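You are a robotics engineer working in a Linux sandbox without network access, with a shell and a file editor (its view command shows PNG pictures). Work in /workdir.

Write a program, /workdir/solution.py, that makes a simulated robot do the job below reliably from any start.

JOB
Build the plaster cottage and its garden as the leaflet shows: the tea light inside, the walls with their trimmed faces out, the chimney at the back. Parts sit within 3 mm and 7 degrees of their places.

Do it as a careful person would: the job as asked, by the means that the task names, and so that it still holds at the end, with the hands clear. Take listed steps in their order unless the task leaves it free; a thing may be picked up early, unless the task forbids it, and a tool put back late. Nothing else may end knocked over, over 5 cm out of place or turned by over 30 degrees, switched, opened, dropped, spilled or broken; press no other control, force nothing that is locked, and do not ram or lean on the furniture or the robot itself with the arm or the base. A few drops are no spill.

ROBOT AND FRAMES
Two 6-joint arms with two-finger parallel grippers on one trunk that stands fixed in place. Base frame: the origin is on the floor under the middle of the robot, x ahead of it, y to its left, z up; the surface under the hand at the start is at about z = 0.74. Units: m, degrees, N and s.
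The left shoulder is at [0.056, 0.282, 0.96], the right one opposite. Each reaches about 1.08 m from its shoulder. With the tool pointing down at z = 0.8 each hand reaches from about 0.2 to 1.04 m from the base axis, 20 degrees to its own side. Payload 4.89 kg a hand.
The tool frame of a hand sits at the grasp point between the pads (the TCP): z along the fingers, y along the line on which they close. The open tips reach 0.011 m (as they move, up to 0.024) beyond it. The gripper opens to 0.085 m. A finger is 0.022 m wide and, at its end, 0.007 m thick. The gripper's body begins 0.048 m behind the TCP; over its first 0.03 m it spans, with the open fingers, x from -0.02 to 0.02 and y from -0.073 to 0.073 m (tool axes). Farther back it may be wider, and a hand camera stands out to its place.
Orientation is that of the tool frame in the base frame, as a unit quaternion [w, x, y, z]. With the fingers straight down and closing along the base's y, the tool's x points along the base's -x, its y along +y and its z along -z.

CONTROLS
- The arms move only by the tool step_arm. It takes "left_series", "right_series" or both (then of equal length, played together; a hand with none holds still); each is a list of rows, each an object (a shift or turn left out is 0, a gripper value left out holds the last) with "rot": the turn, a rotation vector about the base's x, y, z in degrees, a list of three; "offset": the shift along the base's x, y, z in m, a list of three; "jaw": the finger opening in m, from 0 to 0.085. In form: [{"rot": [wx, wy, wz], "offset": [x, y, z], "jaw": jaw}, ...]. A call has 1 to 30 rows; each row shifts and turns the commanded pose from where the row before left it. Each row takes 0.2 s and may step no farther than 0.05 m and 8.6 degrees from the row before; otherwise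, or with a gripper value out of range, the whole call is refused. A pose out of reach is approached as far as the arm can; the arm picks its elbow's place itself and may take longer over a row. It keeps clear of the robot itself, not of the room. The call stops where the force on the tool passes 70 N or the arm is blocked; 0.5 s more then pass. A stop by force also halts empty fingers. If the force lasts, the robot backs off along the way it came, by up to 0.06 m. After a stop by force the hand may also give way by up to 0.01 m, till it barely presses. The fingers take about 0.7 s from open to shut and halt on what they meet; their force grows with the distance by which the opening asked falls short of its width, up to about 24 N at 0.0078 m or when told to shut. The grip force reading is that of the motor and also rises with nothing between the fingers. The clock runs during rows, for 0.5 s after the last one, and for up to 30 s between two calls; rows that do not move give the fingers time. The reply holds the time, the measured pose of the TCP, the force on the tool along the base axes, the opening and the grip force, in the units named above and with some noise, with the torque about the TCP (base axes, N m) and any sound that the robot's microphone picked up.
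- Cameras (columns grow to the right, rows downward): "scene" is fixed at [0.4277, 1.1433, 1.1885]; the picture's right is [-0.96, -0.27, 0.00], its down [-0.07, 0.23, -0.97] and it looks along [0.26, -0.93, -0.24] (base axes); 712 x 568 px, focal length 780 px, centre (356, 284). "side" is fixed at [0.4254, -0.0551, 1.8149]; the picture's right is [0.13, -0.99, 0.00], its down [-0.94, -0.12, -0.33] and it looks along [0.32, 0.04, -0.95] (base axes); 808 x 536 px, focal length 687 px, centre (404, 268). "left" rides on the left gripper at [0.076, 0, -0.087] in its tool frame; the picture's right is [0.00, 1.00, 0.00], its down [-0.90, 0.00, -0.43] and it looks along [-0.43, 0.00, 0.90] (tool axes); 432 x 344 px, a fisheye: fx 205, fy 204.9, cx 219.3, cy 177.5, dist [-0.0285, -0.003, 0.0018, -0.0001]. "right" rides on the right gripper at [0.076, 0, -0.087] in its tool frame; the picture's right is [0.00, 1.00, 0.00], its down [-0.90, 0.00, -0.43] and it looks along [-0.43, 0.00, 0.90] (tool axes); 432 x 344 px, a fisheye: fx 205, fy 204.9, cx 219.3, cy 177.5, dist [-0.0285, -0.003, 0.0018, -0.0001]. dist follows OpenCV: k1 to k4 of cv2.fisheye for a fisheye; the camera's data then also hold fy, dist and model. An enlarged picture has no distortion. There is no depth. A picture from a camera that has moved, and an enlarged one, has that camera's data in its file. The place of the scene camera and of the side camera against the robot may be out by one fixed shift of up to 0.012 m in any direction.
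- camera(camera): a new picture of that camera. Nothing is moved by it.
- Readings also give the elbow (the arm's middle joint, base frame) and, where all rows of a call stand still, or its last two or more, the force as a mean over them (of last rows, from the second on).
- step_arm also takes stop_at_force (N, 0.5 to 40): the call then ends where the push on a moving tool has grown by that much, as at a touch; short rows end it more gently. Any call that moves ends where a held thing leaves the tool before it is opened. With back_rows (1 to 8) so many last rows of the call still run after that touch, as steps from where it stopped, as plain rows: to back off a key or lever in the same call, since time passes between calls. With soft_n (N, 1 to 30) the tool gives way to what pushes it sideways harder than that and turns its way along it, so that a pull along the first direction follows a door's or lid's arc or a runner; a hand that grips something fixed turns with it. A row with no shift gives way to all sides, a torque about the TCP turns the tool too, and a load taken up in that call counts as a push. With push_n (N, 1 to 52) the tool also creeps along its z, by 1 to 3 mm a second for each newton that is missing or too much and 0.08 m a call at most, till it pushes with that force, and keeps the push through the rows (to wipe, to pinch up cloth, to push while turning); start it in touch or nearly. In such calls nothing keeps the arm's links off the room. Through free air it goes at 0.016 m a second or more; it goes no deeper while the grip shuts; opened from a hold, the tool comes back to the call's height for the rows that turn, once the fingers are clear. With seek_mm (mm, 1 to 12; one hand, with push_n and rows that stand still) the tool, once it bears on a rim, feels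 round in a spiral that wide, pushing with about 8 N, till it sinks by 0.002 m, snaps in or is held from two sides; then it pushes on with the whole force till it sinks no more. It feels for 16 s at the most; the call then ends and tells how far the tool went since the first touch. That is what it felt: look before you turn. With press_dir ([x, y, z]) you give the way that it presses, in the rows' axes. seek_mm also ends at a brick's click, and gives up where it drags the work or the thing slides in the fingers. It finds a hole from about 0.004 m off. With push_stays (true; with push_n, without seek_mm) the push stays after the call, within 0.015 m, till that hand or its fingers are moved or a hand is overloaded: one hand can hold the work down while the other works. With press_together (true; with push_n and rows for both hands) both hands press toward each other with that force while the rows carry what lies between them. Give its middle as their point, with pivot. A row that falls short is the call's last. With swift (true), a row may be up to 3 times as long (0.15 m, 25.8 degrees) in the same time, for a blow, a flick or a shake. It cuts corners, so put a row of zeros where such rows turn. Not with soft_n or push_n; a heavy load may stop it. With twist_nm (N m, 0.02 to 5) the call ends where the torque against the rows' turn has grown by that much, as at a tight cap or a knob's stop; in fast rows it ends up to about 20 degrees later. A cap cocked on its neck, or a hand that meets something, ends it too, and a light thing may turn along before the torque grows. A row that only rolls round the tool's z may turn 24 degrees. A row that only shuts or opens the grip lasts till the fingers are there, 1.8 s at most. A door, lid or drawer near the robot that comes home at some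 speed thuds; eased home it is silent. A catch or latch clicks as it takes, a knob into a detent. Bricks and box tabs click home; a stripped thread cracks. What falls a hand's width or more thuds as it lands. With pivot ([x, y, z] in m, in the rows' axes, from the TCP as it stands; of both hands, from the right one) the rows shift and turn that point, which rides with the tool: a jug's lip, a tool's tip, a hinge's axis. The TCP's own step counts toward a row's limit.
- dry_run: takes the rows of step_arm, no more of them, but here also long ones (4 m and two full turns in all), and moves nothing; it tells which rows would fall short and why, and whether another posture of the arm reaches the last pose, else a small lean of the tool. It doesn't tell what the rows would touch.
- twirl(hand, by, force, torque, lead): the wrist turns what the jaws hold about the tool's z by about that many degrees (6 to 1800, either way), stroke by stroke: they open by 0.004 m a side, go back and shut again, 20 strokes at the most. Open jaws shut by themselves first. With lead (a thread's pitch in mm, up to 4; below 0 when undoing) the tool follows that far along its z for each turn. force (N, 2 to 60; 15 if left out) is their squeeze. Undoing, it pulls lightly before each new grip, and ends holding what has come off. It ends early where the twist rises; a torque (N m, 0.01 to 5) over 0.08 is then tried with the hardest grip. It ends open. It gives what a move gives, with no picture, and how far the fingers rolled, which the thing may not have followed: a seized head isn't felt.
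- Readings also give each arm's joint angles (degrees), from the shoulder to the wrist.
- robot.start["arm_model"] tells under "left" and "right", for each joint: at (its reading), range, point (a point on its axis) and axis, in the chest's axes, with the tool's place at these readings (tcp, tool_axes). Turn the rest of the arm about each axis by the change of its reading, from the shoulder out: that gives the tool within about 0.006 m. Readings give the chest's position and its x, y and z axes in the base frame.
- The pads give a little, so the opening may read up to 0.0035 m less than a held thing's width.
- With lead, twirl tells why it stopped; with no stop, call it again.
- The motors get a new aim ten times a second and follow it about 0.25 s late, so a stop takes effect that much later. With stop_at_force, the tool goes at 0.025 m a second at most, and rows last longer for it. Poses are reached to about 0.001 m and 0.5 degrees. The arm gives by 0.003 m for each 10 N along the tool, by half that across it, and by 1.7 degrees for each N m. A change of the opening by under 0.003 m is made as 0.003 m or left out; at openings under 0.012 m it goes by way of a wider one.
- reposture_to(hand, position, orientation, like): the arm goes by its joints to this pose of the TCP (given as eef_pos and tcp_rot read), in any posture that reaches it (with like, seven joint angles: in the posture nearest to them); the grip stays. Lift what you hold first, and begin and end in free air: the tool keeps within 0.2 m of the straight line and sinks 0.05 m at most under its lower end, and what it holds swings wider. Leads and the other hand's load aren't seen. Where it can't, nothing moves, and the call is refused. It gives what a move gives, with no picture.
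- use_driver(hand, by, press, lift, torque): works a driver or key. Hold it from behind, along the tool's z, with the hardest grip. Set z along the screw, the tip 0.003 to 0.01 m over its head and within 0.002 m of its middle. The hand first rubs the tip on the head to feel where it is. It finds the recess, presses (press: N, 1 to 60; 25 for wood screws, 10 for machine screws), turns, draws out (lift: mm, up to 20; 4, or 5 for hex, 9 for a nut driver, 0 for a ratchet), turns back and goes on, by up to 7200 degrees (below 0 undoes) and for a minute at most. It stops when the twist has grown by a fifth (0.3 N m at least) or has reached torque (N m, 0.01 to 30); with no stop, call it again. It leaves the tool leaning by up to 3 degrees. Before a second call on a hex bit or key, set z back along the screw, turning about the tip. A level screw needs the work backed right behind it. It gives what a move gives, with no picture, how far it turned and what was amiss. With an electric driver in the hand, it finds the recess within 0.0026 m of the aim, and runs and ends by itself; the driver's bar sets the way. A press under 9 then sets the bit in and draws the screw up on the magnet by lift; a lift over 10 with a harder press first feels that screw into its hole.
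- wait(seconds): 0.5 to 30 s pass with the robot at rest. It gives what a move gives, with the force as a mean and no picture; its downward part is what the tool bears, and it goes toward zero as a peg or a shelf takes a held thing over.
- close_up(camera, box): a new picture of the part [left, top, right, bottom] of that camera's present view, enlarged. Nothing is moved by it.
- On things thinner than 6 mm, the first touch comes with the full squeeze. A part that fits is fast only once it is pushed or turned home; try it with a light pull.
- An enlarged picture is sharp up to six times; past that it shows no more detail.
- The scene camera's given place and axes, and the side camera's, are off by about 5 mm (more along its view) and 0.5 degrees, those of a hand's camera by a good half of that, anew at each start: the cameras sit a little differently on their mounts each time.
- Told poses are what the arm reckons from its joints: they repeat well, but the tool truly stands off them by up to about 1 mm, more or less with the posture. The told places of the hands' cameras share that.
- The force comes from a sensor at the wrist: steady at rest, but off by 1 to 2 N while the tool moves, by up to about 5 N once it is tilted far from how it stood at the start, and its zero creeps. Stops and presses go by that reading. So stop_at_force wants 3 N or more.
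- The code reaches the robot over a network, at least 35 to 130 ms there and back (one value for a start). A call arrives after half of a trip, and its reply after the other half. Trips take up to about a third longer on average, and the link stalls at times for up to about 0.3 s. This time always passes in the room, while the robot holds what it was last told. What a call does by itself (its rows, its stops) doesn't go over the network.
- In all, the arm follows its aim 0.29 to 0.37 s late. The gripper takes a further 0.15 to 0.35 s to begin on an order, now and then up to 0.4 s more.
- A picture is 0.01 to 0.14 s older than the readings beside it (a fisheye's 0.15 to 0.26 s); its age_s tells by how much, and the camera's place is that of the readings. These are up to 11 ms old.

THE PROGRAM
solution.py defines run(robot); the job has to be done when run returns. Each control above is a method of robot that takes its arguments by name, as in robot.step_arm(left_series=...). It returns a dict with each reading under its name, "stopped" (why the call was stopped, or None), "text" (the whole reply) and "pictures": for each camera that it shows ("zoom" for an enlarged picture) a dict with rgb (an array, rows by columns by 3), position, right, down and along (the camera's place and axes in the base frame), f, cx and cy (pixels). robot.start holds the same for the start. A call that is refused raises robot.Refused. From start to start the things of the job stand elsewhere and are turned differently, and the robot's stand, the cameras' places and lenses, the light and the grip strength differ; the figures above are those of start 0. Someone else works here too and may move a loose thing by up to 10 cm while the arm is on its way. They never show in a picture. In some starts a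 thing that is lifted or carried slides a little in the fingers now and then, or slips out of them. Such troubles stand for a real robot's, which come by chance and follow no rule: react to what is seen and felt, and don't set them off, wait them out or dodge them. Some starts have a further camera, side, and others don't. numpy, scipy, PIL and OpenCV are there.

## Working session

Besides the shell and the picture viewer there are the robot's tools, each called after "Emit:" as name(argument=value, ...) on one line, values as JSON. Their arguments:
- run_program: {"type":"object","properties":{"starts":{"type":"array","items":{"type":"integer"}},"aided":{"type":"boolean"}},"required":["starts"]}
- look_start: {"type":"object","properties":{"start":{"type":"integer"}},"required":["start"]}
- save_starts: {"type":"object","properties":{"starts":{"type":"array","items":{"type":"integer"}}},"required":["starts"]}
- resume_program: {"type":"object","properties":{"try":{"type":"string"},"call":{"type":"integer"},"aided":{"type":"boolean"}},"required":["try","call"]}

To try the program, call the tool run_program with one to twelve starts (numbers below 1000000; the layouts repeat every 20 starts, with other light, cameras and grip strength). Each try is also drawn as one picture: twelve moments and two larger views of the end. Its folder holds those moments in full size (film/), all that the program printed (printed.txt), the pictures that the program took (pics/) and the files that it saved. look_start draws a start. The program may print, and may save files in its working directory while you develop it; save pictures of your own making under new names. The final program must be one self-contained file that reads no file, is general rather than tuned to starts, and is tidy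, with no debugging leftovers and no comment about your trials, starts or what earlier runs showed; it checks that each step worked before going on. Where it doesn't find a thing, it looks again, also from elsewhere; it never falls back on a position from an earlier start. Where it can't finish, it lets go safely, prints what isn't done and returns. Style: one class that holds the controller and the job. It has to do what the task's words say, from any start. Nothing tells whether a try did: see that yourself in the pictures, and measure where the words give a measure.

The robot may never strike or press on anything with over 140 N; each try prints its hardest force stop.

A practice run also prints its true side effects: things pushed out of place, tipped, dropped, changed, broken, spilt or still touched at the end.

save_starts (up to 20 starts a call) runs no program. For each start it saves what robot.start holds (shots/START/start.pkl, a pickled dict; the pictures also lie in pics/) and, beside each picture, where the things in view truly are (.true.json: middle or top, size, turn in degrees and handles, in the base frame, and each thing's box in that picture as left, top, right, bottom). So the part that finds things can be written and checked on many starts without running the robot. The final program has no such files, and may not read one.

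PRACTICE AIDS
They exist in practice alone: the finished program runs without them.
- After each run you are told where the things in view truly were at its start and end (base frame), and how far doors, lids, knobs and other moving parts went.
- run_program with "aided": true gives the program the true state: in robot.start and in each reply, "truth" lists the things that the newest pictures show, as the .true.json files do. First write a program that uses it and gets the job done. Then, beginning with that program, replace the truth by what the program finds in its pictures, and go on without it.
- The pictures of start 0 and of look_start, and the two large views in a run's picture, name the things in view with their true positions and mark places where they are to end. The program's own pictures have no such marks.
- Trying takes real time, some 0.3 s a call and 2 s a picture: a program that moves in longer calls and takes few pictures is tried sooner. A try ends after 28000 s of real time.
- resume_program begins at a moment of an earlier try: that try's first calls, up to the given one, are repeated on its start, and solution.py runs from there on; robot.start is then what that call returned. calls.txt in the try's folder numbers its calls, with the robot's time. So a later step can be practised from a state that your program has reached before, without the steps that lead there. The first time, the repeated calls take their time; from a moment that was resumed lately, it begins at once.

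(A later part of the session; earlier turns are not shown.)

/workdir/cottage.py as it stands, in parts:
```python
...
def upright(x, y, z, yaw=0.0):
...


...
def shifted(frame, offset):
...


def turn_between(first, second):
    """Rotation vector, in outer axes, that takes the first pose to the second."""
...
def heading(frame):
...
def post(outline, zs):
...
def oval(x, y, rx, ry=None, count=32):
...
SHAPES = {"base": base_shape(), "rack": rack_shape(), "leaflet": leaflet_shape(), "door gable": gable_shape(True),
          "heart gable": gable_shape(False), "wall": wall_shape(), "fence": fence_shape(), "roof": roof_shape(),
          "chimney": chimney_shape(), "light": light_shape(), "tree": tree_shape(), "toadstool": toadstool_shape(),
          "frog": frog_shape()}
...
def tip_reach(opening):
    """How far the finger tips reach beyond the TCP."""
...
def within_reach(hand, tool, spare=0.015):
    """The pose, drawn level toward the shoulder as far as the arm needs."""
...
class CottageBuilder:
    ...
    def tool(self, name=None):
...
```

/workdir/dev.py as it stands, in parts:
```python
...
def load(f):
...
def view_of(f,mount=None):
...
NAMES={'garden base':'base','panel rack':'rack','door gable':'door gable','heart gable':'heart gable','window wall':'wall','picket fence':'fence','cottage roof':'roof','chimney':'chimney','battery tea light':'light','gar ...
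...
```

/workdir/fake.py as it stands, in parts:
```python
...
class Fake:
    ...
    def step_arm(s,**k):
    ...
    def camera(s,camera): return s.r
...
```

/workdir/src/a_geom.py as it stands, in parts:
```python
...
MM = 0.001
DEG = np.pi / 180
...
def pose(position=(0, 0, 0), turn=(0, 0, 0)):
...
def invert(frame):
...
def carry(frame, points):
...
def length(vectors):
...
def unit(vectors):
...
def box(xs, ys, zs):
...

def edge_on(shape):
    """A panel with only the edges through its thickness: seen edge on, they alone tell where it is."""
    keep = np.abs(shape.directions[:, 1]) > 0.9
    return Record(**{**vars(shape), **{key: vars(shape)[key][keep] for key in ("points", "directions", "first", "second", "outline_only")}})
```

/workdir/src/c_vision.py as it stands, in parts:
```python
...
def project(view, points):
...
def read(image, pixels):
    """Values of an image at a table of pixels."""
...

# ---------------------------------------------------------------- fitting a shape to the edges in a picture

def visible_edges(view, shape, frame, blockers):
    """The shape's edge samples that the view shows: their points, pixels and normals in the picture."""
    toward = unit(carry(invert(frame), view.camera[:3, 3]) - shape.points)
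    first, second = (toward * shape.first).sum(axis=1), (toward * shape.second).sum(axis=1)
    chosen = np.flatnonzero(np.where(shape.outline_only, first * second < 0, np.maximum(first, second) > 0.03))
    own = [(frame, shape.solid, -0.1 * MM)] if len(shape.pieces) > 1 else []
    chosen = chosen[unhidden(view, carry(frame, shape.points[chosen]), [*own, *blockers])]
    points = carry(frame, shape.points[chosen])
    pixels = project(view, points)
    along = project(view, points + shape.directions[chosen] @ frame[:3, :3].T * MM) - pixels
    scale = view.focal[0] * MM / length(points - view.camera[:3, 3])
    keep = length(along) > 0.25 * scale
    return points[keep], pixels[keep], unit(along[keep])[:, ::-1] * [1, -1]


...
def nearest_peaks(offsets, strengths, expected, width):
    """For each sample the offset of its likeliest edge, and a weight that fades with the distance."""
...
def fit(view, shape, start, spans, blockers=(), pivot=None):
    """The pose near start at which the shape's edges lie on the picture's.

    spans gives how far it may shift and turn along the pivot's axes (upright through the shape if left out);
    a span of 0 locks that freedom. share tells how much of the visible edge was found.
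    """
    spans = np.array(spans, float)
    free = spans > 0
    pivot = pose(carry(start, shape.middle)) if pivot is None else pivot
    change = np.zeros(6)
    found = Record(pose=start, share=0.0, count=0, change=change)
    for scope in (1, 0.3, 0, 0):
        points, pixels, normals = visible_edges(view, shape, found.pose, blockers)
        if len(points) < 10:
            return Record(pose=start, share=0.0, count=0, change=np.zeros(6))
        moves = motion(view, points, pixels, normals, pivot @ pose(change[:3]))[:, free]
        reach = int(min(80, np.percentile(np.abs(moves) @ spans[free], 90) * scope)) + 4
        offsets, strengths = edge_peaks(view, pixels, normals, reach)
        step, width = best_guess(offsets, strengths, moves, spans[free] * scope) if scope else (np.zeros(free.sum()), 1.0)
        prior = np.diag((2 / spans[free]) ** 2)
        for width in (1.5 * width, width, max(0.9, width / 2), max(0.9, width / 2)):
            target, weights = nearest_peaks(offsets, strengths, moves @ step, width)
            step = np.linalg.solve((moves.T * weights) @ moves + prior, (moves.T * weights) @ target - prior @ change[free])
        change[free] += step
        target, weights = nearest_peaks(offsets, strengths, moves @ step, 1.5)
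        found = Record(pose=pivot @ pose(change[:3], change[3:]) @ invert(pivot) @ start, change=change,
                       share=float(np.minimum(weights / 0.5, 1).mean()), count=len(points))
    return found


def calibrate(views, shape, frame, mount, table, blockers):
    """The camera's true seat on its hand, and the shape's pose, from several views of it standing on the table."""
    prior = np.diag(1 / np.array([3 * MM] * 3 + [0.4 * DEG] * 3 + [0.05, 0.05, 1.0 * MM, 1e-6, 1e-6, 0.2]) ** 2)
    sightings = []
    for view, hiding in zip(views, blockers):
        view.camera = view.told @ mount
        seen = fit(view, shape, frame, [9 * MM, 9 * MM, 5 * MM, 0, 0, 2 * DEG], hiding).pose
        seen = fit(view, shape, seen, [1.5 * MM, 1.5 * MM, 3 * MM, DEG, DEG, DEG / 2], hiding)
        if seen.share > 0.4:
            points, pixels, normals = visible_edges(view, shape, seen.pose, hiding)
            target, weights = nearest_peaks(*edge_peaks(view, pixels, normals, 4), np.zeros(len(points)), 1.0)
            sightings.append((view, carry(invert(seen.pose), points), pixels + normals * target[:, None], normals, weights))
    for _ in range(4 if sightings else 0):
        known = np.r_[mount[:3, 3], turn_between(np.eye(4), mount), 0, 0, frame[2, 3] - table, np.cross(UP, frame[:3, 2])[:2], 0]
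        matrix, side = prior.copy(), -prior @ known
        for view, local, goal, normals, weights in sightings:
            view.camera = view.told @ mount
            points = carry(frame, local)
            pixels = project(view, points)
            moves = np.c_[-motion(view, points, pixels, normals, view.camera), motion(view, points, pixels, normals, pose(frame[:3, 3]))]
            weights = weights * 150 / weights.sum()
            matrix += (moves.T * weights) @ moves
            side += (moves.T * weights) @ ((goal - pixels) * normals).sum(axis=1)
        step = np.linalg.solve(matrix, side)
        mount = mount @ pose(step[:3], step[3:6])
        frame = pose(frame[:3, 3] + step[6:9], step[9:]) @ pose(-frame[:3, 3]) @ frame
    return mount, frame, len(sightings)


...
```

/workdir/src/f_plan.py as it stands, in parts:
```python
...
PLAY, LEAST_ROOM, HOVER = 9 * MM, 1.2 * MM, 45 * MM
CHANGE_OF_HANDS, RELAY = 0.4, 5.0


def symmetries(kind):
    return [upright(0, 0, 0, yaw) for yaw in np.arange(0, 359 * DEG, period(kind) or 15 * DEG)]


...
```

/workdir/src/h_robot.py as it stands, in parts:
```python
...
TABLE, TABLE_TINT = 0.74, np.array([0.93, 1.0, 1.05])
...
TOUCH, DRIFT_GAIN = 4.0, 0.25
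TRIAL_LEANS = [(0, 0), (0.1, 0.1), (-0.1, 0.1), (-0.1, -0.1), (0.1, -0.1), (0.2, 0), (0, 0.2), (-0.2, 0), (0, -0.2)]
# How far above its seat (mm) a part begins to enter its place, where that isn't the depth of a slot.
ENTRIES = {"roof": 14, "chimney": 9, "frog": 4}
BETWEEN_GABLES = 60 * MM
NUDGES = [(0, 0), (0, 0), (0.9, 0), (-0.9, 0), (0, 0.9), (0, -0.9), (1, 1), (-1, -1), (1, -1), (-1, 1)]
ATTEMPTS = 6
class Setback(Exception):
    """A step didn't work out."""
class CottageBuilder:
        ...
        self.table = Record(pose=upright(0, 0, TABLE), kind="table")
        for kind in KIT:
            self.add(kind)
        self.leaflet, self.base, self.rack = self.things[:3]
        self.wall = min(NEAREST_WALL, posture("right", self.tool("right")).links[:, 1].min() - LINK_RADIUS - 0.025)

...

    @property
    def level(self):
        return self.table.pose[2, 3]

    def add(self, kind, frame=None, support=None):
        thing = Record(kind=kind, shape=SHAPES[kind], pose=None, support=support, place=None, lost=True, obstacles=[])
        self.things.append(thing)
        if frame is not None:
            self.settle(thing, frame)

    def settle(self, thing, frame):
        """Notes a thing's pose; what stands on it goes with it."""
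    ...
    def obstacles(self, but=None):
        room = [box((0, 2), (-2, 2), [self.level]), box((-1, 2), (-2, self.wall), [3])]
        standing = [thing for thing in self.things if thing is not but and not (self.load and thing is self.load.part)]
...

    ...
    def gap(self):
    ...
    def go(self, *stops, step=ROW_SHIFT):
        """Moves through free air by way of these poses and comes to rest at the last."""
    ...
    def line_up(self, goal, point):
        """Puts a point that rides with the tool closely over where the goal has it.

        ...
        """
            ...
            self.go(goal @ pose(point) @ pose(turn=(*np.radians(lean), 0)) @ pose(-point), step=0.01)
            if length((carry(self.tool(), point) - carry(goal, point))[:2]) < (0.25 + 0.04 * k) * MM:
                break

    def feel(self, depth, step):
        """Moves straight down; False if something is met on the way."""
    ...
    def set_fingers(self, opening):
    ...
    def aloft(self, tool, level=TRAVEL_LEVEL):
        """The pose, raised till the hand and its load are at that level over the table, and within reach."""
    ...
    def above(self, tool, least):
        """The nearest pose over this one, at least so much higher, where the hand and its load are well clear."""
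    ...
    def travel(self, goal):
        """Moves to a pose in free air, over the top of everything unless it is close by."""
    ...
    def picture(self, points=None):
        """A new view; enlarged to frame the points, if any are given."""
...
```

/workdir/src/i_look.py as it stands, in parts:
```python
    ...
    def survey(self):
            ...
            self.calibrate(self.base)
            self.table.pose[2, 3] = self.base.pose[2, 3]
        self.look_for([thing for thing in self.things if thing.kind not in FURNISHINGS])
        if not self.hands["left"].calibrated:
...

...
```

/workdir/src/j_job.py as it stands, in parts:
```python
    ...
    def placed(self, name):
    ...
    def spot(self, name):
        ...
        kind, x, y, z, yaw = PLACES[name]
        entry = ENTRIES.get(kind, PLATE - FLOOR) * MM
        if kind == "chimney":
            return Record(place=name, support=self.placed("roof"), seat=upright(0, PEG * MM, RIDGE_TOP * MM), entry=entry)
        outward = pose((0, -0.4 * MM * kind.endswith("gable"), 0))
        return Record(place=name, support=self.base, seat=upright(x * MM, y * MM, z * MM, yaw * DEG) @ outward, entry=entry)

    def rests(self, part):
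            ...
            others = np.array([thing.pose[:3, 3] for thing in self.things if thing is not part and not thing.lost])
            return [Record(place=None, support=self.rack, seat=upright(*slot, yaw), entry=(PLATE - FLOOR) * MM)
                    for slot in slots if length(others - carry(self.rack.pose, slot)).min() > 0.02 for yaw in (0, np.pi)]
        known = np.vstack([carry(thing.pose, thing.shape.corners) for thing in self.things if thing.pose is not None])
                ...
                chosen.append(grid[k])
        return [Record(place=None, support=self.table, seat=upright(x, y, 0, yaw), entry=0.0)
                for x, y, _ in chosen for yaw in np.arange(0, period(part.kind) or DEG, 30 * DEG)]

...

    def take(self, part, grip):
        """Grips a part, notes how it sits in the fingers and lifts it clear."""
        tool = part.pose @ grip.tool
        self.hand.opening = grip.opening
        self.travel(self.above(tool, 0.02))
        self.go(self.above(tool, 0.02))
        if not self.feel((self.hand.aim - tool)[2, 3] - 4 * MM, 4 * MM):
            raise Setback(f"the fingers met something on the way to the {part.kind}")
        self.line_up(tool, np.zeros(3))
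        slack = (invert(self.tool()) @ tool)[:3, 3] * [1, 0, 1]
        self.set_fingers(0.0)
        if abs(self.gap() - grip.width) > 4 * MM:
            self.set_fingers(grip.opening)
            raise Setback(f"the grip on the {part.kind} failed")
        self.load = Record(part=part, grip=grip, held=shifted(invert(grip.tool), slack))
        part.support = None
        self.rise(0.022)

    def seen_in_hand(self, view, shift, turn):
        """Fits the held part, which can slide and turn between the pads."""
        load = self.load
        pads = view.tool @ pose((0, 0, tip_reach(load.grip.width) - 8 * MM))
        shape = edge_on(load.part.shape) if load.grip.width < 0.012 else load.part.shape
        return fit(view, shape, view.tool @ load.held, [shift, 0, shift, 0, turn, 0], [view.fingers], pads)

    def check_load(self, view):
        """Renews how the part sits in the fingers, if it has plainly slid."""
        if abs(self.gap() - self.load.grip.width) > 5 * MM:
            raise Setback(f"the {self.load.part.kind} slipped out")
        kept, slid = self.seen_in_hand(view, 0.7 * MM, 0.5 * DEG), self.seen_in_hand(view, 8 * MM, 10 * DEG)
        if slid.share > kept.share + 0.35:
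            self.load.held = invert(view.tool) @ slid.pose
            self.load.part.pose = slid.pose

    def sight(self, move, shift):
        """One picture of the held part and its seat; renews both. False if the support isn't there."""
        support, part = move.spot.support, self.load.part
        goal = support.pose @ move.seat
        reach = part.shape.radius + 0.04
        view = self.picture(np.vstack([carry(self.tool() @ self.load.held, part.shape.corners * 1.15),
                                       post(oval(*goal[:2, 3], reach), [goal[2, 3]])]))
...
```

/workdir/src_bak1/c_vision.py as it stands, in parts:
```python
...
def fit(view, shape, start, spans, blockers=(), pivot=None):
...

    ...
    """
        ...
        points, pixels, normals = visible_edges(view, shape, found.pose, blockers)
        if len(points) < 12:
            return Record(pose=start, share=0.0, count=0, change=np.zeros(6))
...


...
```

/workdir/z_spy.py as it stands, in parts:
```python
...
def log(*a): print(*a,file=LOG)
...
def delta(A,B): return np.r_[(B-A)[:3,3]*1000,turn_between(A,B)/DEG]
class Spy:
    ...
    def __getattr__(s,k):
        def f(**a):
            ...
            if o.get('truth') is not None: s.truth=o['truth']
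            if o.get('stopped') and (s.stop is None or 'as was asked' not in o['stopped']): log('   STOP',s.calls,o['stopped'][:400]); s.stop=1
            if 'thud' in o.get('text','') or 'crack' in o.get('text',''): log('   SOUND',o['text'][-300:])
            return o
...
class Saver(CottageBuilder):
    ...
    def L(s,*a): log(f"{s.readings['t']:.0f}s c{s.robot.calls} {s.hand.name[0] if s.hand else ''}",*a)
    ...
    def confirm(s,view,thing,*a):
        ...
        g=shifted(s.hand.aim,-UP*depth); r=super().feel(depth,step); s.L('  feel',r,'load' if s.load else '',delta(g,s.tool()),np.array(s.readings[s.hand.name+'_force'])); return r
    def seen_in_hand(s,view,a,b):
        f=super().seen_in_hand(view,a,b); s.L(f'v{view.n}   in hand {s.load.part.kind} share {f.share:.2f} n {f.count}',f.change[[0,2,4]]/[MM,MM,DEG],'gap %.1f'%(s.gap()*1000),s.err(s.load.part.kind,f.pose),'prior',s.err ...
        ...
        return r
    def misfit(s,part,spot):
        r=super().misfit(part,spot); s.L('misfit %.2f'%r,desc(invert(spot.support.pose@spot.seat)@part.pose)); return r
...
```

```bash
cd /workdir && python3 - <<'E'
s=open('src/a_geom.py').read()
s=s[:s.index("\n\ndef edge_on")]+"\n"
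open('src/a_geom.py','w').write(s.rstrip('\n')+'\n')
s=open('src/c_vision.py').read()
s=s.replace("if len(points) < 10:","if len(points) < 12:")
s=s.replace('''def calibrate(views''','''def steps_along(profile):
    """Places and strengths (0 to 1) of the sharp steps in a row of colours."""
    slope = length(np.gradient(cv2.GaussianBlur(np.log(profile + 15), (1, 0), 0, sigmaY=0.8), axis=0))
    before, here, after = slope[2:-4], slope[3:-3], slope[4:-2]
    sharp = here - np.maximum(np.minimum(slope[:-6], slope[6:]), np.median(slope))
    peaks = np.flatnonzero((here >= before) & (here > after) & (sharp > 0.35 * here))
    places = peaks + 3 + 0.5 * (before - after)[peaks] / (before - 2 * here + after)[peaks]
    return places, sharp[peaks] / (sharp[peaks] + 0.012)


def fit_edge_on(view, shape, start, pads):
    """The pose of a panel that may have slid and turned between the pads, seen edge on.

    Its corners show as steps in the colours along its edge, and no other step may lie between them.
    """
    middles = (np.abs(shape.directions[:, 1]) > 0.9) & (np.abs(shape.points[:, 1]) < 0.1 * MM)
    corners = carry(invert(pads), visible_edges(view, shape, start, [view.fingers], middles)[0])
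    eye = carry(invert(pads), view.camera[:3, 3]) * [1, 0, 1]

    def bearings(changes):
        dx, dz, turn = changes.T[..., None]
        x, z = corners[:, 0], corners[:, 2]
        return np.arctan2(x * np.cos(turn) + z * np.sin(turn) + dx - eye[0], z * np.cos(turn) - x * np.sin(turn) + dz - eye[2]) * view.focal[0]

    if len(corners) < 2:
        return Record(pose=start, share=0.0, change=np.zeros(3))
    corners = corners[np.argsort(bearings(np.zeros(3)))]
    known = bearings(np.zeros(3))
    line = np.arange(known[0] - 0.2 * view.focal[0], known[-1] + 0.2 * view.focal[0])
    ways = np.c_[np.sin(line / view.focal[0]), 0 * line, np.cos(line / view.focal[0])]
    strip = eye + (np.interp(line, known, length(corners - eye))[:, None] * ways)[:, None] + box([0], np.linspace(-2.2, 2.2, 11), [0]) * MM
    places, strengths = steps_along(read(view.rgb, project(view, carry(pads, strip))).mean(axis=1))
    places += line[0]
    fine = np.arange(line[0], line[-1], 0.25)
    worth = (strengths * np.exp(-0.5 * ((fine[:, None] - places) / 1.3) ** 2)).max(axis=1, initial=0)
    passed = np.r_[0, np.cumsum(strengths ** 2)]
    changes = box(np.linspace(-10, 10, 61), np.linspace(-8, 14, 45), np.linspace(-10, 10, 41)) * [MM, MM, DEG]
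    at = np.sort(bearings(changes), axis=1)
    strays = np.maximum(passed[np.searchsorted(places, at[:, 1:] - 3)] - passed[np.searchsorted(places, at[:, :-1] + 3)], 0)
    scores = np.interp(at, fine, worth).sum(axis=1) - 0.7 * strays.sum(axis=1) - 0.2 * np.log1p(((changes / USUAL_SLIDE) ** 2).sum(axis=1))
    change = changes[scores.argmax()]
    for _ in range(3):
        at = bearings(change)
        moves = (bearings(change + np.eye(3) * 1e-6) - at).T / 1e-6
        target, weights = nearest_peaks(np.r_[places, 0] - at[:, None], np.r_[strengths, 0], np.zeros(len(at)), 1.5)
        prior = np.diag(0.25 / USUAL_SLIDE ** 2)
        change = change + np.linalg.solve((moves.T * weights) @ moves + prior, (moves.T * weights) @ target - prior @ change)
    return Record(pose=pads @ pose((change[0], 0, change[1]), (0, change[2], 0)) @ invert(pads) @ start, change=change,
                  share=float(np.minimum(weights / 0.5, 1).mean()), weights=weights, places=places, strengths=strengths, at=at)


def calibrate(views''')
s=s.replace('''def visible_edges(view, shape, frame, blockers):''','''def visible_edges(view, shape, frame, blockers, wanted=True):''')
s=s.replace("np.maximum(first, second) > 0.03))","np.maximum(first, second) > 0.03) & wanted)")
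s=s.replace('''# ---------------------------------------------------------------- fitting a shape to the edges in a picture
''','''# ---------------------------------------------------------------- fitting a shape to the edges in a picture

USUAL_SLIDE = np.array([2 * MM, 2.5 * MM, 1.2 * DEG])

''')
open('src/c_vision.py','w').write(s)
E
cat > t21.py <<'E'
from dev import *
WID={'door gable':10,'heart gable':10,'wall':10,'fence':8}
def terr(p,kind,T):
    c=carry(T,SHAPES[kind].middle); ts=[t for t in p['truth'] or [] if NAMES.get(t['name'])==kind]
    if not ts: return np.full(3,np.nan),-1
    t=min(ts,key=lambda t:length(c-t['centre'])); return ((c-t['centre'])*1000),t['tilt']
np.set_printoptions(precision=1)
for d in sys.argv[1:]:
  last=None; k=0
  for f in sorted(glob.glob(f'runs/{d}/v*.pkl')):
    p=load(f)
    if not p['held'] or p['held'][0] not in WID: last=None; continue
    kind=p['held'][0]
    if last is None: last=p['held'][1]; k=0
    k+=1
    if k>3: continue
    v=view_of(f); T=v.tool@last; pads=v.tool@pose((0,0,tip_reach(WID[kind]*MM)-8*MM))
    r=fit_edge_on(v,SHAPES[kind],T,pads)
    e0,tilt=terr(p,kind,T); e1,_=terr(p,kind,r.pose); ax=unit(v.tool[:3,0]*[1,1,0])
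    foot=((r.pose-T)[:3,3]@ax)*1000
    print(d[-2:],f[-7:-4],kind[:5],'chg',r.change/[MM,MM,DEG],'foot %.1f'%foot,'w',getattr(r,'weights',np.zeros(0))[:6],'err prior',np.array([e0@ax,e0[2]]),'fit',np.array([e1@ax,e1[2]]),'tilt',tilt)
E
python3 t21.py 012_start0 012_start1 012_start2 012_start4 012_start5
```

```text
t0 033 heart chg [ 0.1 -0.6 -0. ] foot 0.0 w [1.  0.9 0.9] err prior [-0.1 -0.7] fit [-0.1 -0.1] tilt 0
t0 034 heart chg [ 0.1 -0.5  0.1] foot 0.2 w [1.  0.9 0.7] err prior [ 0.2 -0.6] fit [ 0.4 -0.1] tilt 0
t0 036 heart chg [-0.  -0.5  0.2] foot 0.4 w [0.9 0.8 1. ] err prior [ 0.4 -0.5] fit [ 0.6 -0.1] tilt 0
t0 037 heart chg [ 0.  -0.2 -0.1] foot 0.0 w [0.9 0.7 1. ] err prior [ 0.8 -0.3] fit [ 0.9 -0.1] tilt 1
t0 040 door  chg [ 0.6 -0.4  0.2] foot 0.8 w [0.9 0.8 1. ] err prior [ 0.1 -0.5] fit [ 0.7 -0.1] tilt 0
t0 041 door  chg [ 0.5 -0.4  0.1] foot 0.7 w [0.9 0.8 1. ] err prior [0.3 0. ] fit [0.9 0.4] tilt 0
t0 044 wall chg [ 0.9 -1.4 -0.2] foot 0.8 w [0.9 0.8 0.9] err prior [-0.2 -0.4] fit [0.8 1. ] tilt 1
t0 045 wall chg [ 0.9 -1.5 -0.3] foot 0.8 w [0.7 0.9 1. ] err prior [ 0.3 -1.1] fit [1.3 0.2] tilt 1
t0 047 wall chg [ 1.9 -2.9 -0.2] foot 1.7 w [0.9 0.8 1. ] err prior [ 0.  -0.3] fit [1.9 2.6] tilt 0
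t0 048 wall chg [ 1.4 -1.7 -0.1] foot 1.3 w [0.5 0.8 1. ] err prior [-0.2 -0.8] fit [1.2 1. ] tilt 0
t0 051 wall chg [ 1.2 -1.4 -0. ] foot 1.5 w [0.7 0.9 1. ] err prior [ 0.2 -0.6] fit [1.8 0.5] tilt 0
t0 052 wall chg [ 1.6 -2.8 -0.4] foot 2.0 w [0.8 0.9 1. ] err prior [-0.6 -1.2] fit [1.6 1. ] tilt 0
t0 079 fence chg [ 0.7 -1.   0.9] foot 1.1 w [1.  1.  0.9 0.9 0.9 0.9] err prior [-0.2 -0.6] fit [0.6 0.4] tilt 0
t0 080 fence chg [ 0.7 -1.   0.8] foot 1.0 w [0.9 0.9 0.8 0.9 0.9 0.9] err prior [-0.1 -0.8] fit [0.7 0.2] tilt 0
t0 083 fence chg [ 0.5 -0.9  0.4] foot 0.7 w [0.9 0.9 0.2 0.9 0.7 0.9] err prior [ 0.  -0.2] fit [0.6 0.6] tilt 0
t0 084 fence chg [ 0.9 -1.3  0.5] foot 1.1 w [1.  0.9 0.7 0.9 0.8 0.9] err prior [ 0.7 -1. ] fit [1.6 0.3] tilt 0
t1 022 heart chg [ 1.8 -3.8  0.7] foot 3.0 w [1. 0. 1.] err prior [-0.6 -2.4] fit [1.9 0.8] tilt 1
t1 023 heart chg [ 0.  -2.8  0.6] foot 1.1 w [1.  0.4 0.9] err prior [-0.1 -2.1] fit [0.5 0.5] tilt 0
t1 026 door  chg [-0.2 -3.5  0.6] foot 2.0 w [0.5 0.7 1. ] err prior [-2.3 -2.8] fit [-0.8  0.2] tilt 0
t1 027 door  chg [-0.3 -2.9  0.4] foot 1.5 w [0.8 0.8 1. ] err prior [-2.1 -3.3] fit [-0.9 -0.8] tilt 0
t1 028 door  chg [-0.2 -3.   0.4] foot 1.6 w [0.8 0.8 1. ] err prior [-2.2 -3.4] fit [-1.  -0.8] tilt 0
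t1 031 wall chg [ 9.7 11.  -1.5] foot 8.7 w [0.9 1.  1. ] err prior [ 1.2 -2.8] fit [ 10.6 -13.8] tilt 0
t1 032 wall chg [ 9.7 11.4 -1.1] foot 7.6 w [0.8 1.  0.5] err prior [ 0.8 -3. ] fit [  9.  -15.4] tilt 6
t1 033 wall chg [ 7.8 13.4  3.4] foot 8.7 w [0.8 0.9 0.9] err prior [ 0.6 -2.3] fit [  7.6 -16.4] tilt 6
t2 022 heart chg [-0.5 -2.   0.2] foot -0.4 w [0.9 0.9 1. ] err prior [-0.8 -0.7] fit [-1.3  1.3] tilt 0
t2 023 heart chg [-0.5 -2.1  0.1] foot -0.5 w [0.9 0.9 1. ] err prior [-0.5 -1. ] fit [-1.   1.1] tilt 0
t2 026 door  chg [ 7.3  6.4 -6.3] foot 0.8 w [0.6 0.9 0.9] err prior [ 2.4 -1.1] fit [ 8.7 -7.5] tilt 1
t2 027 door  chg [-1.5 -1.9  0.4] foot -0.9 w [1.  0.8 0.9] err prior [ 3.1 -1.3] fit [1.8 0.8] tilt 5
t2 028 door  chg [-1.5 -2.   0.3] foot -1.1 w [1.  0.9 0.9] err prior [ 2.3 -0.8] fit [0.9 1.2] tilt 0
t4 026 heart chg [-0.7 -0.2 -2. ] foot -2.5 w [0.9 0.8 0.9] err prior [-0.1  1.4] fit [-0.9  1. ] tilt 2
t4 027 heart chg [-0.7  0.1 -2.1] foot -2.7 w [0.9 0.8 0.9] err prior [-0.1  1.4] fit [-1.   0.8] tilt 2
t4 028 heart chg [-0.8  0.2 -2.1] foot -2.8 w [0.8 0.8 0.9] err prior [0.2 1. ] fit [-0.8  0.3] tilt 2
t5 020 heart chg [-0.5 -1.4 -0.1] foot -0.6 w [1.  0.8 1. ] err prior [ 0.4 -0.2] fit [-0.1  1.1] tilt 0
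t5 021 heart chg [-0.5 -1.5 -0.1] foot -0.6 w [1.  0.8 1. ] err prior [-0.  -0.6] fit [-0.5  0.9] tilt 0
t5 022 heart chg [-0.5 -1.4 -0.1] foot -0.7 w [1.  0.9 0.9] err prior [ 0.6 -0.9] fit [0.1 0.5] tilt 0
t5 025 door  chg [-0.6 -1.8 -0.5] foot -0.5 w [1.  0.7 0.9] err prior [2.  0.2] fit [1.9 2.2] tilt 0
t5 026 door  chg [-0.8 -0.9 -0. ] foot -0.6 w [1.  0.7 0.8] err prior [ 1.9 -0.8] fit [1.3 0.3] tilt 0
t5 029 wall chg [-0.1  0.8  1.3] foot 0.8 w [0.9 0.6 1. ] err prior [0.3 3. ] fit [0.5 2.1] tilt 1
t5 030 wall chg [-0.   0.8  1.3] foot 0.8 w [0.9 0.5 1. ] err prior [0.7 2.4] fit [0.9 1.6] tilt 1
```

```bash
cd /workdir && grep -H calibrated runs/012_start*/log.txt | cut -c10-170; python3 - <<'E'
from dev import *
p=load('runs/012_start0/v044.pkl')
for t in p['truth']: print(t['name'],t.get('size'),t.get('foot_top_z'))
E
```

```text
start0/log.txt:49s c31 r calibrated [ 0.9 -2.3 -0.5 -0.2 -0.3 -0.2] z 0.7401 err [-1.   0.1  0.1] yaw -0.7 tilt 0
start0/log.txt:88s c60 l calibrated [ 1.2 -0.7 10.2 -0.3 -0.  -0.1] z 0.7395 err [-0.8  1.2 -0.5] yaw -0.3 tilt 0
start1/log.txt:20s c13 r calibrated [-1.2 -2.5  2.1  0.3 -0.1  0.1] z 0.7398 err [ 1.4 -0.7 -0.2] yaw -0.4 tilt 0
start1/log.txt:54s c36 l calibrated [-1.8 -4.1  2.8 -0.2 -0.2 -0.1] z 0.7379 err [ 0.4  0.3 -2.1] yaw 0.3 tilt 0
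start2/log.txt:20s c13 r calibrated [ 3.9  2.9 -0.5 -0.  -0.3 -0.1] z 0.7401 err [-0.2 -1.2  0.1] yaw -0.3 tilt 0
start2/log.txt:52s c36 l calibrated [ 2.2  1.6  1.3  0.2  0.1 -0.3] z 0.7395 err [-0.3 -0.5 -0.5] yaw 0.5 tilt 0
start3/log.txt:18s c13 r calibrated [ 0.3 -0.4 -2.8  0.1  0.1  0.2] z 0.7408 err [1.1 0.4 0.8] yaw -0.6 tilt 0
start3/log.txt:49s c36 l calibrated [ 1.6 -0.  -2.6  0.1 -0.   0. ] z 0.7414 err [0.2 0.1 1.4] yaw 0.4 tilt 0
start4/log.txt:18s c13 r calibrated [-2.5  0.3  4.7  0.   0.1  0.2] z 0.7396 err [ 0.9 -0.7 -0.4] yaw 0.2 tilt 0
start4/log.txt:57s c42 l calibrated [-3.3  4.  -4.9  0.2  0.3 -0.1] z 0.7397 err [-0.5  0.2 -0.3] yaw -0.4 tilt 0
start5/log.txt:18s c13 r calibrated [-0.8  0.8  2.1 -0.3 -0.   0.2] z 0.7403 err [ 0.1 -0.7  0.3] yaw -0.4 tilt 0
start5/log.txt:46s c32 l calibrated [ 2.3  3.5  1.9  0.1  0.1 -0.4] z 0.7398 err [-0.3 -0.2 -0.2] yaw 0.6 tilt 0
garden base [0.23, 0.176, 0.016] [0.74, 0.757]
door gable [0.08, 0.01, 0.098] [0.749, 0.847]
heart gable [0.08, 0.01, 0.098] [0.748, 0.846]
window wall [0.068, 0.01, 0.056] [0.866, 0.923]
picket fence [0.061, 0.008, 0.039] [0.748, 0.787]
window wall [0.068, 0.01, 0.056] [0.748, 0.804]
picket fence [0.061, 0.008, 0.039] [0.748, 0.787]
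cottage roof [0.114, 0.108, 0.08] [0.74, 0.82]
chimney [0.025, 0.025, 0.028] [0.74, 0.768]
battery tea light [0.036, 0.036, 0.035] [0.748, 0.783]
garden tree [0.033, 0.033, 0.064] [0.74, 0.804]
garden tree [0.033, 0.033, 0.064] [0.74, 0.804]
toadstool [0.032, 0.032, 0.036] [0.74, 0.776]
pond frog [0.038, 0.028, 0.012] [0.74, 0.752]
leaflet [0.42, 0.193, 0.265] [0.74, 1.005]
panel rack [0.2, 0.17, 0.016] [0.74, 0.756]
```

```bash
cd /workdir && python3 - <<'E'
def sub(f,a,b):
    s=open(f).read(); assert s.count(a)==1,(f,a,s.count(a)); open(f,'w').write(s.replace(a,b))
sub('src/c_vision.py',"changes = box(np.linspace(-10, 10, 61), np.linspace(-8, 14, 45), np.linspace(-10, 10, 41)) * [MM, MM, DEG]","changes = box(np.linspace(-8, 8, 49), np.linspace(-6, 10, 41), np.linspace(-8, 8, 41)) * [MM, MM, DEG]")
sub('src/c_vision.py',"- 0.2 * np.log1p(((changes / USUAL_SLIDE) ** 2).sum(axis=1))","- 0.16 * length(changes / USUAL_SLIDE)")
sub('src/i_look.py',"        self.settle(thing, frame)\n        views[-1]","        self.settle(thing, upright(*frame[:2, 3], TABLE, heading(frame)))\n        views[-1]")
sub('src/i_look.py',"            self.table.pose[2, 3] = self.base.pose[2, 3]\n","")
s=open('src/h_robot.py').read()
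s=s.replace('''    @property
    def level(self):
        return self.table.pose[2, 3]

''','')
s=s.replace("TRIAL_LEANS = [(0, 0), (0.1, 0.1), (-0.1, 0.1), (-0.1, -0.1), (0.1, -0.1), (0.2, 0), (0, 0.2), (-0.2, 0), (0, -0.2)]","TRIAL_LEANS = [(0, 0), (0.12, 0.12), (-0.12, -0.12), (-0.12, 0.12), (0.12, -0.12)]\nSQUEEZE, APPROACH = 5 * MM, 8 * MM")
s=s.replace("(0.25 + 0.04 * k) * MM","(0.35 + 0.07 * k) * MM")
s=s.replace("NUDGES = [(0, 0), (0, 0), (0.9, 0), (-0.9, 0), (0, 0.9), (0, -0.9), (1, 1), (-1, -1), (1, -1), (-1, 1)]","NUDGES = (0, 0, 1.2, -1.2, 2.4, -2.4)")
open('src/h_robot.py','w').write(s)
import glob
for f in glob.glob('src/*.py')+['z_spy.py']:
    s=open(f).read(); open(f,'w').write(s.replace('self.level','TABLE'))
s=open('src/j_job.py').read()
a=s.index("    def take(self"); b=s.index("    def misfit")
s=s[:a]+'''    def take(self, part, grip):
        """Grips a part and lifts it clear. The fingers are never told to shut, which would crush the plaster."""
        tool = part.pose @ grip.tool
        self.hand.opening = grip.opening
        self.travel(self.above(tool, 0.02))
        if not self.feel((self.hand.aim - tool)[2, 3] - 4 * MM, 4 * MM):
            raise Setback(f"the fingers met something on the way to the {part.kind}")
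        self.go(tool)
        slack = (invert(self.tool()) @ tool)[:3, 3] * [1, 0, 1]
        self.set_fingers(grip.width - SQUEEZE)
        if abs(self.gap() - grip.width) > SQUEEZE / 2:
            self.set_fingers(grip.opening)
            raise Setback(f"the grip on the {part.kind} failed")
        self.load = Record(part=part, grip=grip, held=shifted(invert(grip.tool), slack))
        part.support = None
        self.rise(0.022)

    def check_load(self, view):
        """Renews how the part sits between the pads, where the view can tell."""
        load = self.load
        if abs(self.gap() - load.grip.width) > SQUEEZE / 2:
            raise Setback(f"the {load.part.kind} slipped out")
        pads = view.tool @ pose((0, 0, tip_reach(load.grip.width) - 8 * MM))
        if load.grip.width < 0.012:
            found = fit_edge_on(view, load.part.shape, load.part.pose, pads)
        elif load.part.shape.radius > 0.035:
            found = fit(view, load.part.shape, load.part.pose, [6 * MM, 0, 6 * MM, 0, 6 * DEG, 0], [view.fingers], pads)
        else:
            return
        if found.share > 0.5:
            load.part.pose = found.pose
            load.seen = invert(view.tool) @ found.pose

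    def sight(self, move, shift):
        """One picture of the held part and its seat; renews both."""
        support, part = move.spot.support, self.load.part
        goal = support.pose @ move.seat
        view = self.picture(np.vstack([carry(self.tool() @ self.load.held, part.shape.corners * 1.2),
                                       post(oval(*goal[:2, 3], part.shape.radius + 0.04), [goal[2, 3]])]))
        self.load.seen = self.load.held
        self.check_load(view)
        if support is not self.table and not self.confirm(view, support, shift, shift / 0.15):
            support.lost = True
            raise Setback(f"the {support.kind} isn't where it was")

    def seek(self, width):
        """Feels round for the hole in a spiral, with a light push."""
        self.readings = self.robot.step_arm(**{self.hand.name + "_series": [{"jaw": self.hand.opening}] * 3},
                                            push_n=7, seek_mm=width, press_dir=[0, 0, -1])
        self.hand.aim = self.tool()

    def put(self, move):
        """Carries the held part to its seat, feels it home and lets go."""
        spot, part = move.spot, self.load.part
        narrows = BETWEEN_GABLES if part.kind == "wall" and spot.place else spot.entry

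        def over(height, nudge=0.0, aside=0.0):
            tool = shifted(spot.support.pose @ move.seat, UP * height) @ invert(self.load.seen)
            return shifted(tool, unit(np.cross(tool[:3, 1], UP)) * nudge + tool[:3, 1] * aside)

        def short():
            return (self.tool() - over(0))[2, 3]

        self.load.seen = self.load.held
        self.travel(self.above(self.aloft(over(narrows)), 0))
        self.sight(move, 8 * MM)
        self.go(within_reach(self.hand.name, over(narrows + 0.03), LEAST_SPARE), over(narrows + APPROACH), step=0.03)
        for nudge in NUDGES:
            self.sight(move, 3 * MM)
            before = spot.support.pose
            self.line_up(over(narrows + APPROACH, nudge * MM), self.load.seen[:3, 3])
            self.feel(narrows + APPROACH + 6 * MM, 1.4 * MM)
            first = short()
            if spot.seek and 2.5 * MM < first < spot.entry + APPROACH:
                self.seek(spot.seek)
            if short() < spot.home or first - short() > spot.entry - 3 * MM > 0:
                break
            narrows = spot.entry if short() < spot.entry + APPROACH else narrows
            self.go(shifted(self.hand.aim, UP * (narrows + APPROACH - short())), step=0.006)
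        else:
            raise Setback(f"the {part.kind} doesn't go into its place")
        if spot.support.place:
            self.sight(move, 5 * MM)
            self.go(shifted(self.hand.aim, (before - spot.support.pose)[:3, 3]), step=MM)
            self.settle(spot.support, before)
        self.set_fingers(move.grip.opening)
        self.load = None
        part.support = None if spot.support is self.table else spot.support
        self.settle(part, spot.support.pose @ move.seat)
        self.rise()

'''+s[b:]
s=s.replace('''        entry = ENTRIES.get(kind, PLATE - FLOOR) * MM
        if kind == "chimney":
            return Record(place=name, support=self.placed("roof"), seat=upright(0, PEG * MM, RIDGE_TOP * MM), entry=entry)
        outward = pose((0, -0.4 * MM * kind.endswith("gable"), 0))
        return Record(place=name, support=self.base, seat=upright(x * MM, y * MM, z * MM, yaw * DEG) @ outward, entry=entry)
''','''        if kind == "chimney":
            return make_spot(self.placed("roof"), upright(0, PEG * MM, RIDGE_TOP * MM), kind, name)
        outward = pose((0, -0.4 * MM * kind.endswith("gable"), 0))
        return make_spot(self.base, upright(x * MM, y * MM, z * MM, yaw * DEG) @ outward, kind, name)
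''')
s=s.replace("Record(place=None, support=self.rack, seat=upright(*slot, yaw), entry=(PLATE - FLOOR) * MM)\n                    for slot in slots if","make_spot(self.rack, upright(*slot, yaw), \"slot\") for slot in slots\n                    if")
s=s.replace("Record(place=None, support=self.table, seat=upright(x, y, 0, yaw), entry=0.0)","make_spot(self.table, upright(x, y, 0, yaw), \"table\")")
open('src/j_job.py','w').write(s)
sub('src/h_robot.py','''# How far above its seat (mm) a part begins to enter its place, where that isn't the depth of a slot.
ENTRIES = {"roof": 14, "chimney": 9, "frog": 4}
''','')
sub('src/f_plan.py','''def symmetries(kind):''','''# For each sort of seat, in mm: how far over it a part begins to enter, under which height it is surely in,
# and how widely the hand may feel round for it.
FITS = {"slot": (8, 5.5, 4), "wall": (8, 5.5, 2), "chimney": (9, 6.5, 4), "roof": (14, 4, 0), "frog": (4, 10, 0), "table": (0, 10, 0)}


def make_spot(support, seat, sort, place=None):
    entry, home, seek = FITS.get(sort, FITS["slot"])
    return Record(support=support, seat=seat, place=place, entry=entry * MM, home=home * MM, seek=seek)


def symmetries(kind):''')
sub('src/f_plan.py',"CHANGE_OF_HANDS, RELAY = 0.4, 5.0\n\n\n","CHANGE_OF_HANDS, RELAY = 0.4, 5.0\n")

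s=open('z_spy.py').read()
a=s.index("    def seen_in_hand(s"); b=s.index("    def misfit")
s=s[:a]+'''    def true_of(s):
        T=s.tool()@s.load.held; c=carry(T,s.load.part.shape.middle); ts=[t for t in s.robot.truth or [] if NAMES.get(t['name'])==s.load.part.kind]
        if not ts: return None,None
        t=min(ts,key=lambda t:length(c-t['centre'])); e=(np.array(t['centre'])-c)*1000; y=s.tool()[:3,1]
        return np.array([e@unit(np.cross(y,UP)),e@y,e[2]]),t
    def check_load(s,view):
        super().check_load(view); e,t=s.true_of()
        d=(view.tool@s.load.seen)@invert(view.tool@s.load.held); y=view.tool[:3,1]; ax=unit(np.cross(y,UP)); P=view.tool@s.load.held
        c=carry(P,s.load.part.shape.middle); dc=(carry(d,c)-c)*1000; df=(carry(d,P[:3,3])-P[:3,3])*1000
        s.L(f'v{view.n}   in hand {s.load.part.kind} centre',np.array([dc@ax,dc[2]]),'foot %.1f'%(df@ax),'turn %.1f'%(turn_between(np.eye(4),d)@y/DEG),*(('true',e,'tilt',t['tilt']) if t else ()))
    def seek(s,w):
        z=s.tool(); super().seek(w); s.L('  SEEK',delta(z,s.tool())[:3],str(s.readings['stopped'])[30:90])
    def rise(s,least=0.02):
        if s.load and not hasattr(s.load,'e') and s.robot.truth:
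            s.load.e=s.true_of()[0]; s.load.tilt=0; s.L('  gripped',s.load.part.kind,s.load.e,'gap %.1f'%(s.gap()*1000),s.readings[s.hand.name+'_grip_force'])
            if s.load.grip.width<.012: s.picture(carry(s.tool()@s.load.held,s.load.part.shape.corners*1.3))
        super().rise(least)
    def play(s,tools,**o):
        r=super().play(tools,**o)
        if s.load and getattr(s.load,'e',None) is not None:
            e,t=s.true_of()
            if t and length(e-s.load.e)>1.9: s.L('  TRUE-SLIDE',s.load.part.kind,e-s.load.e,'tilt',t['tilt'],'gap %.1f'%(s.gap()*1000),'z %.3f'%t['centre'][2],'rows',len(tools)); s.load.e=e
        return r
'''+s[b:]
s=s.replace("if 'thud' in o.get('text','') or 'crack' in o.get('text',''): log('   SOUND',o['text'][-300:])","if o.get('heard'): log('   SOUND',s.calls,o['heard'])")
s=s.replace("and (s.stop is None or 'as was asked' not in o['stopped'])","and 'as was asked' not in o['stopped'] and 'it sank' not in o['stopped']")
open('z_spy.py','w').write(s)
E
./mk.sh z_spy.py
```

```text
1589 solution.py
```

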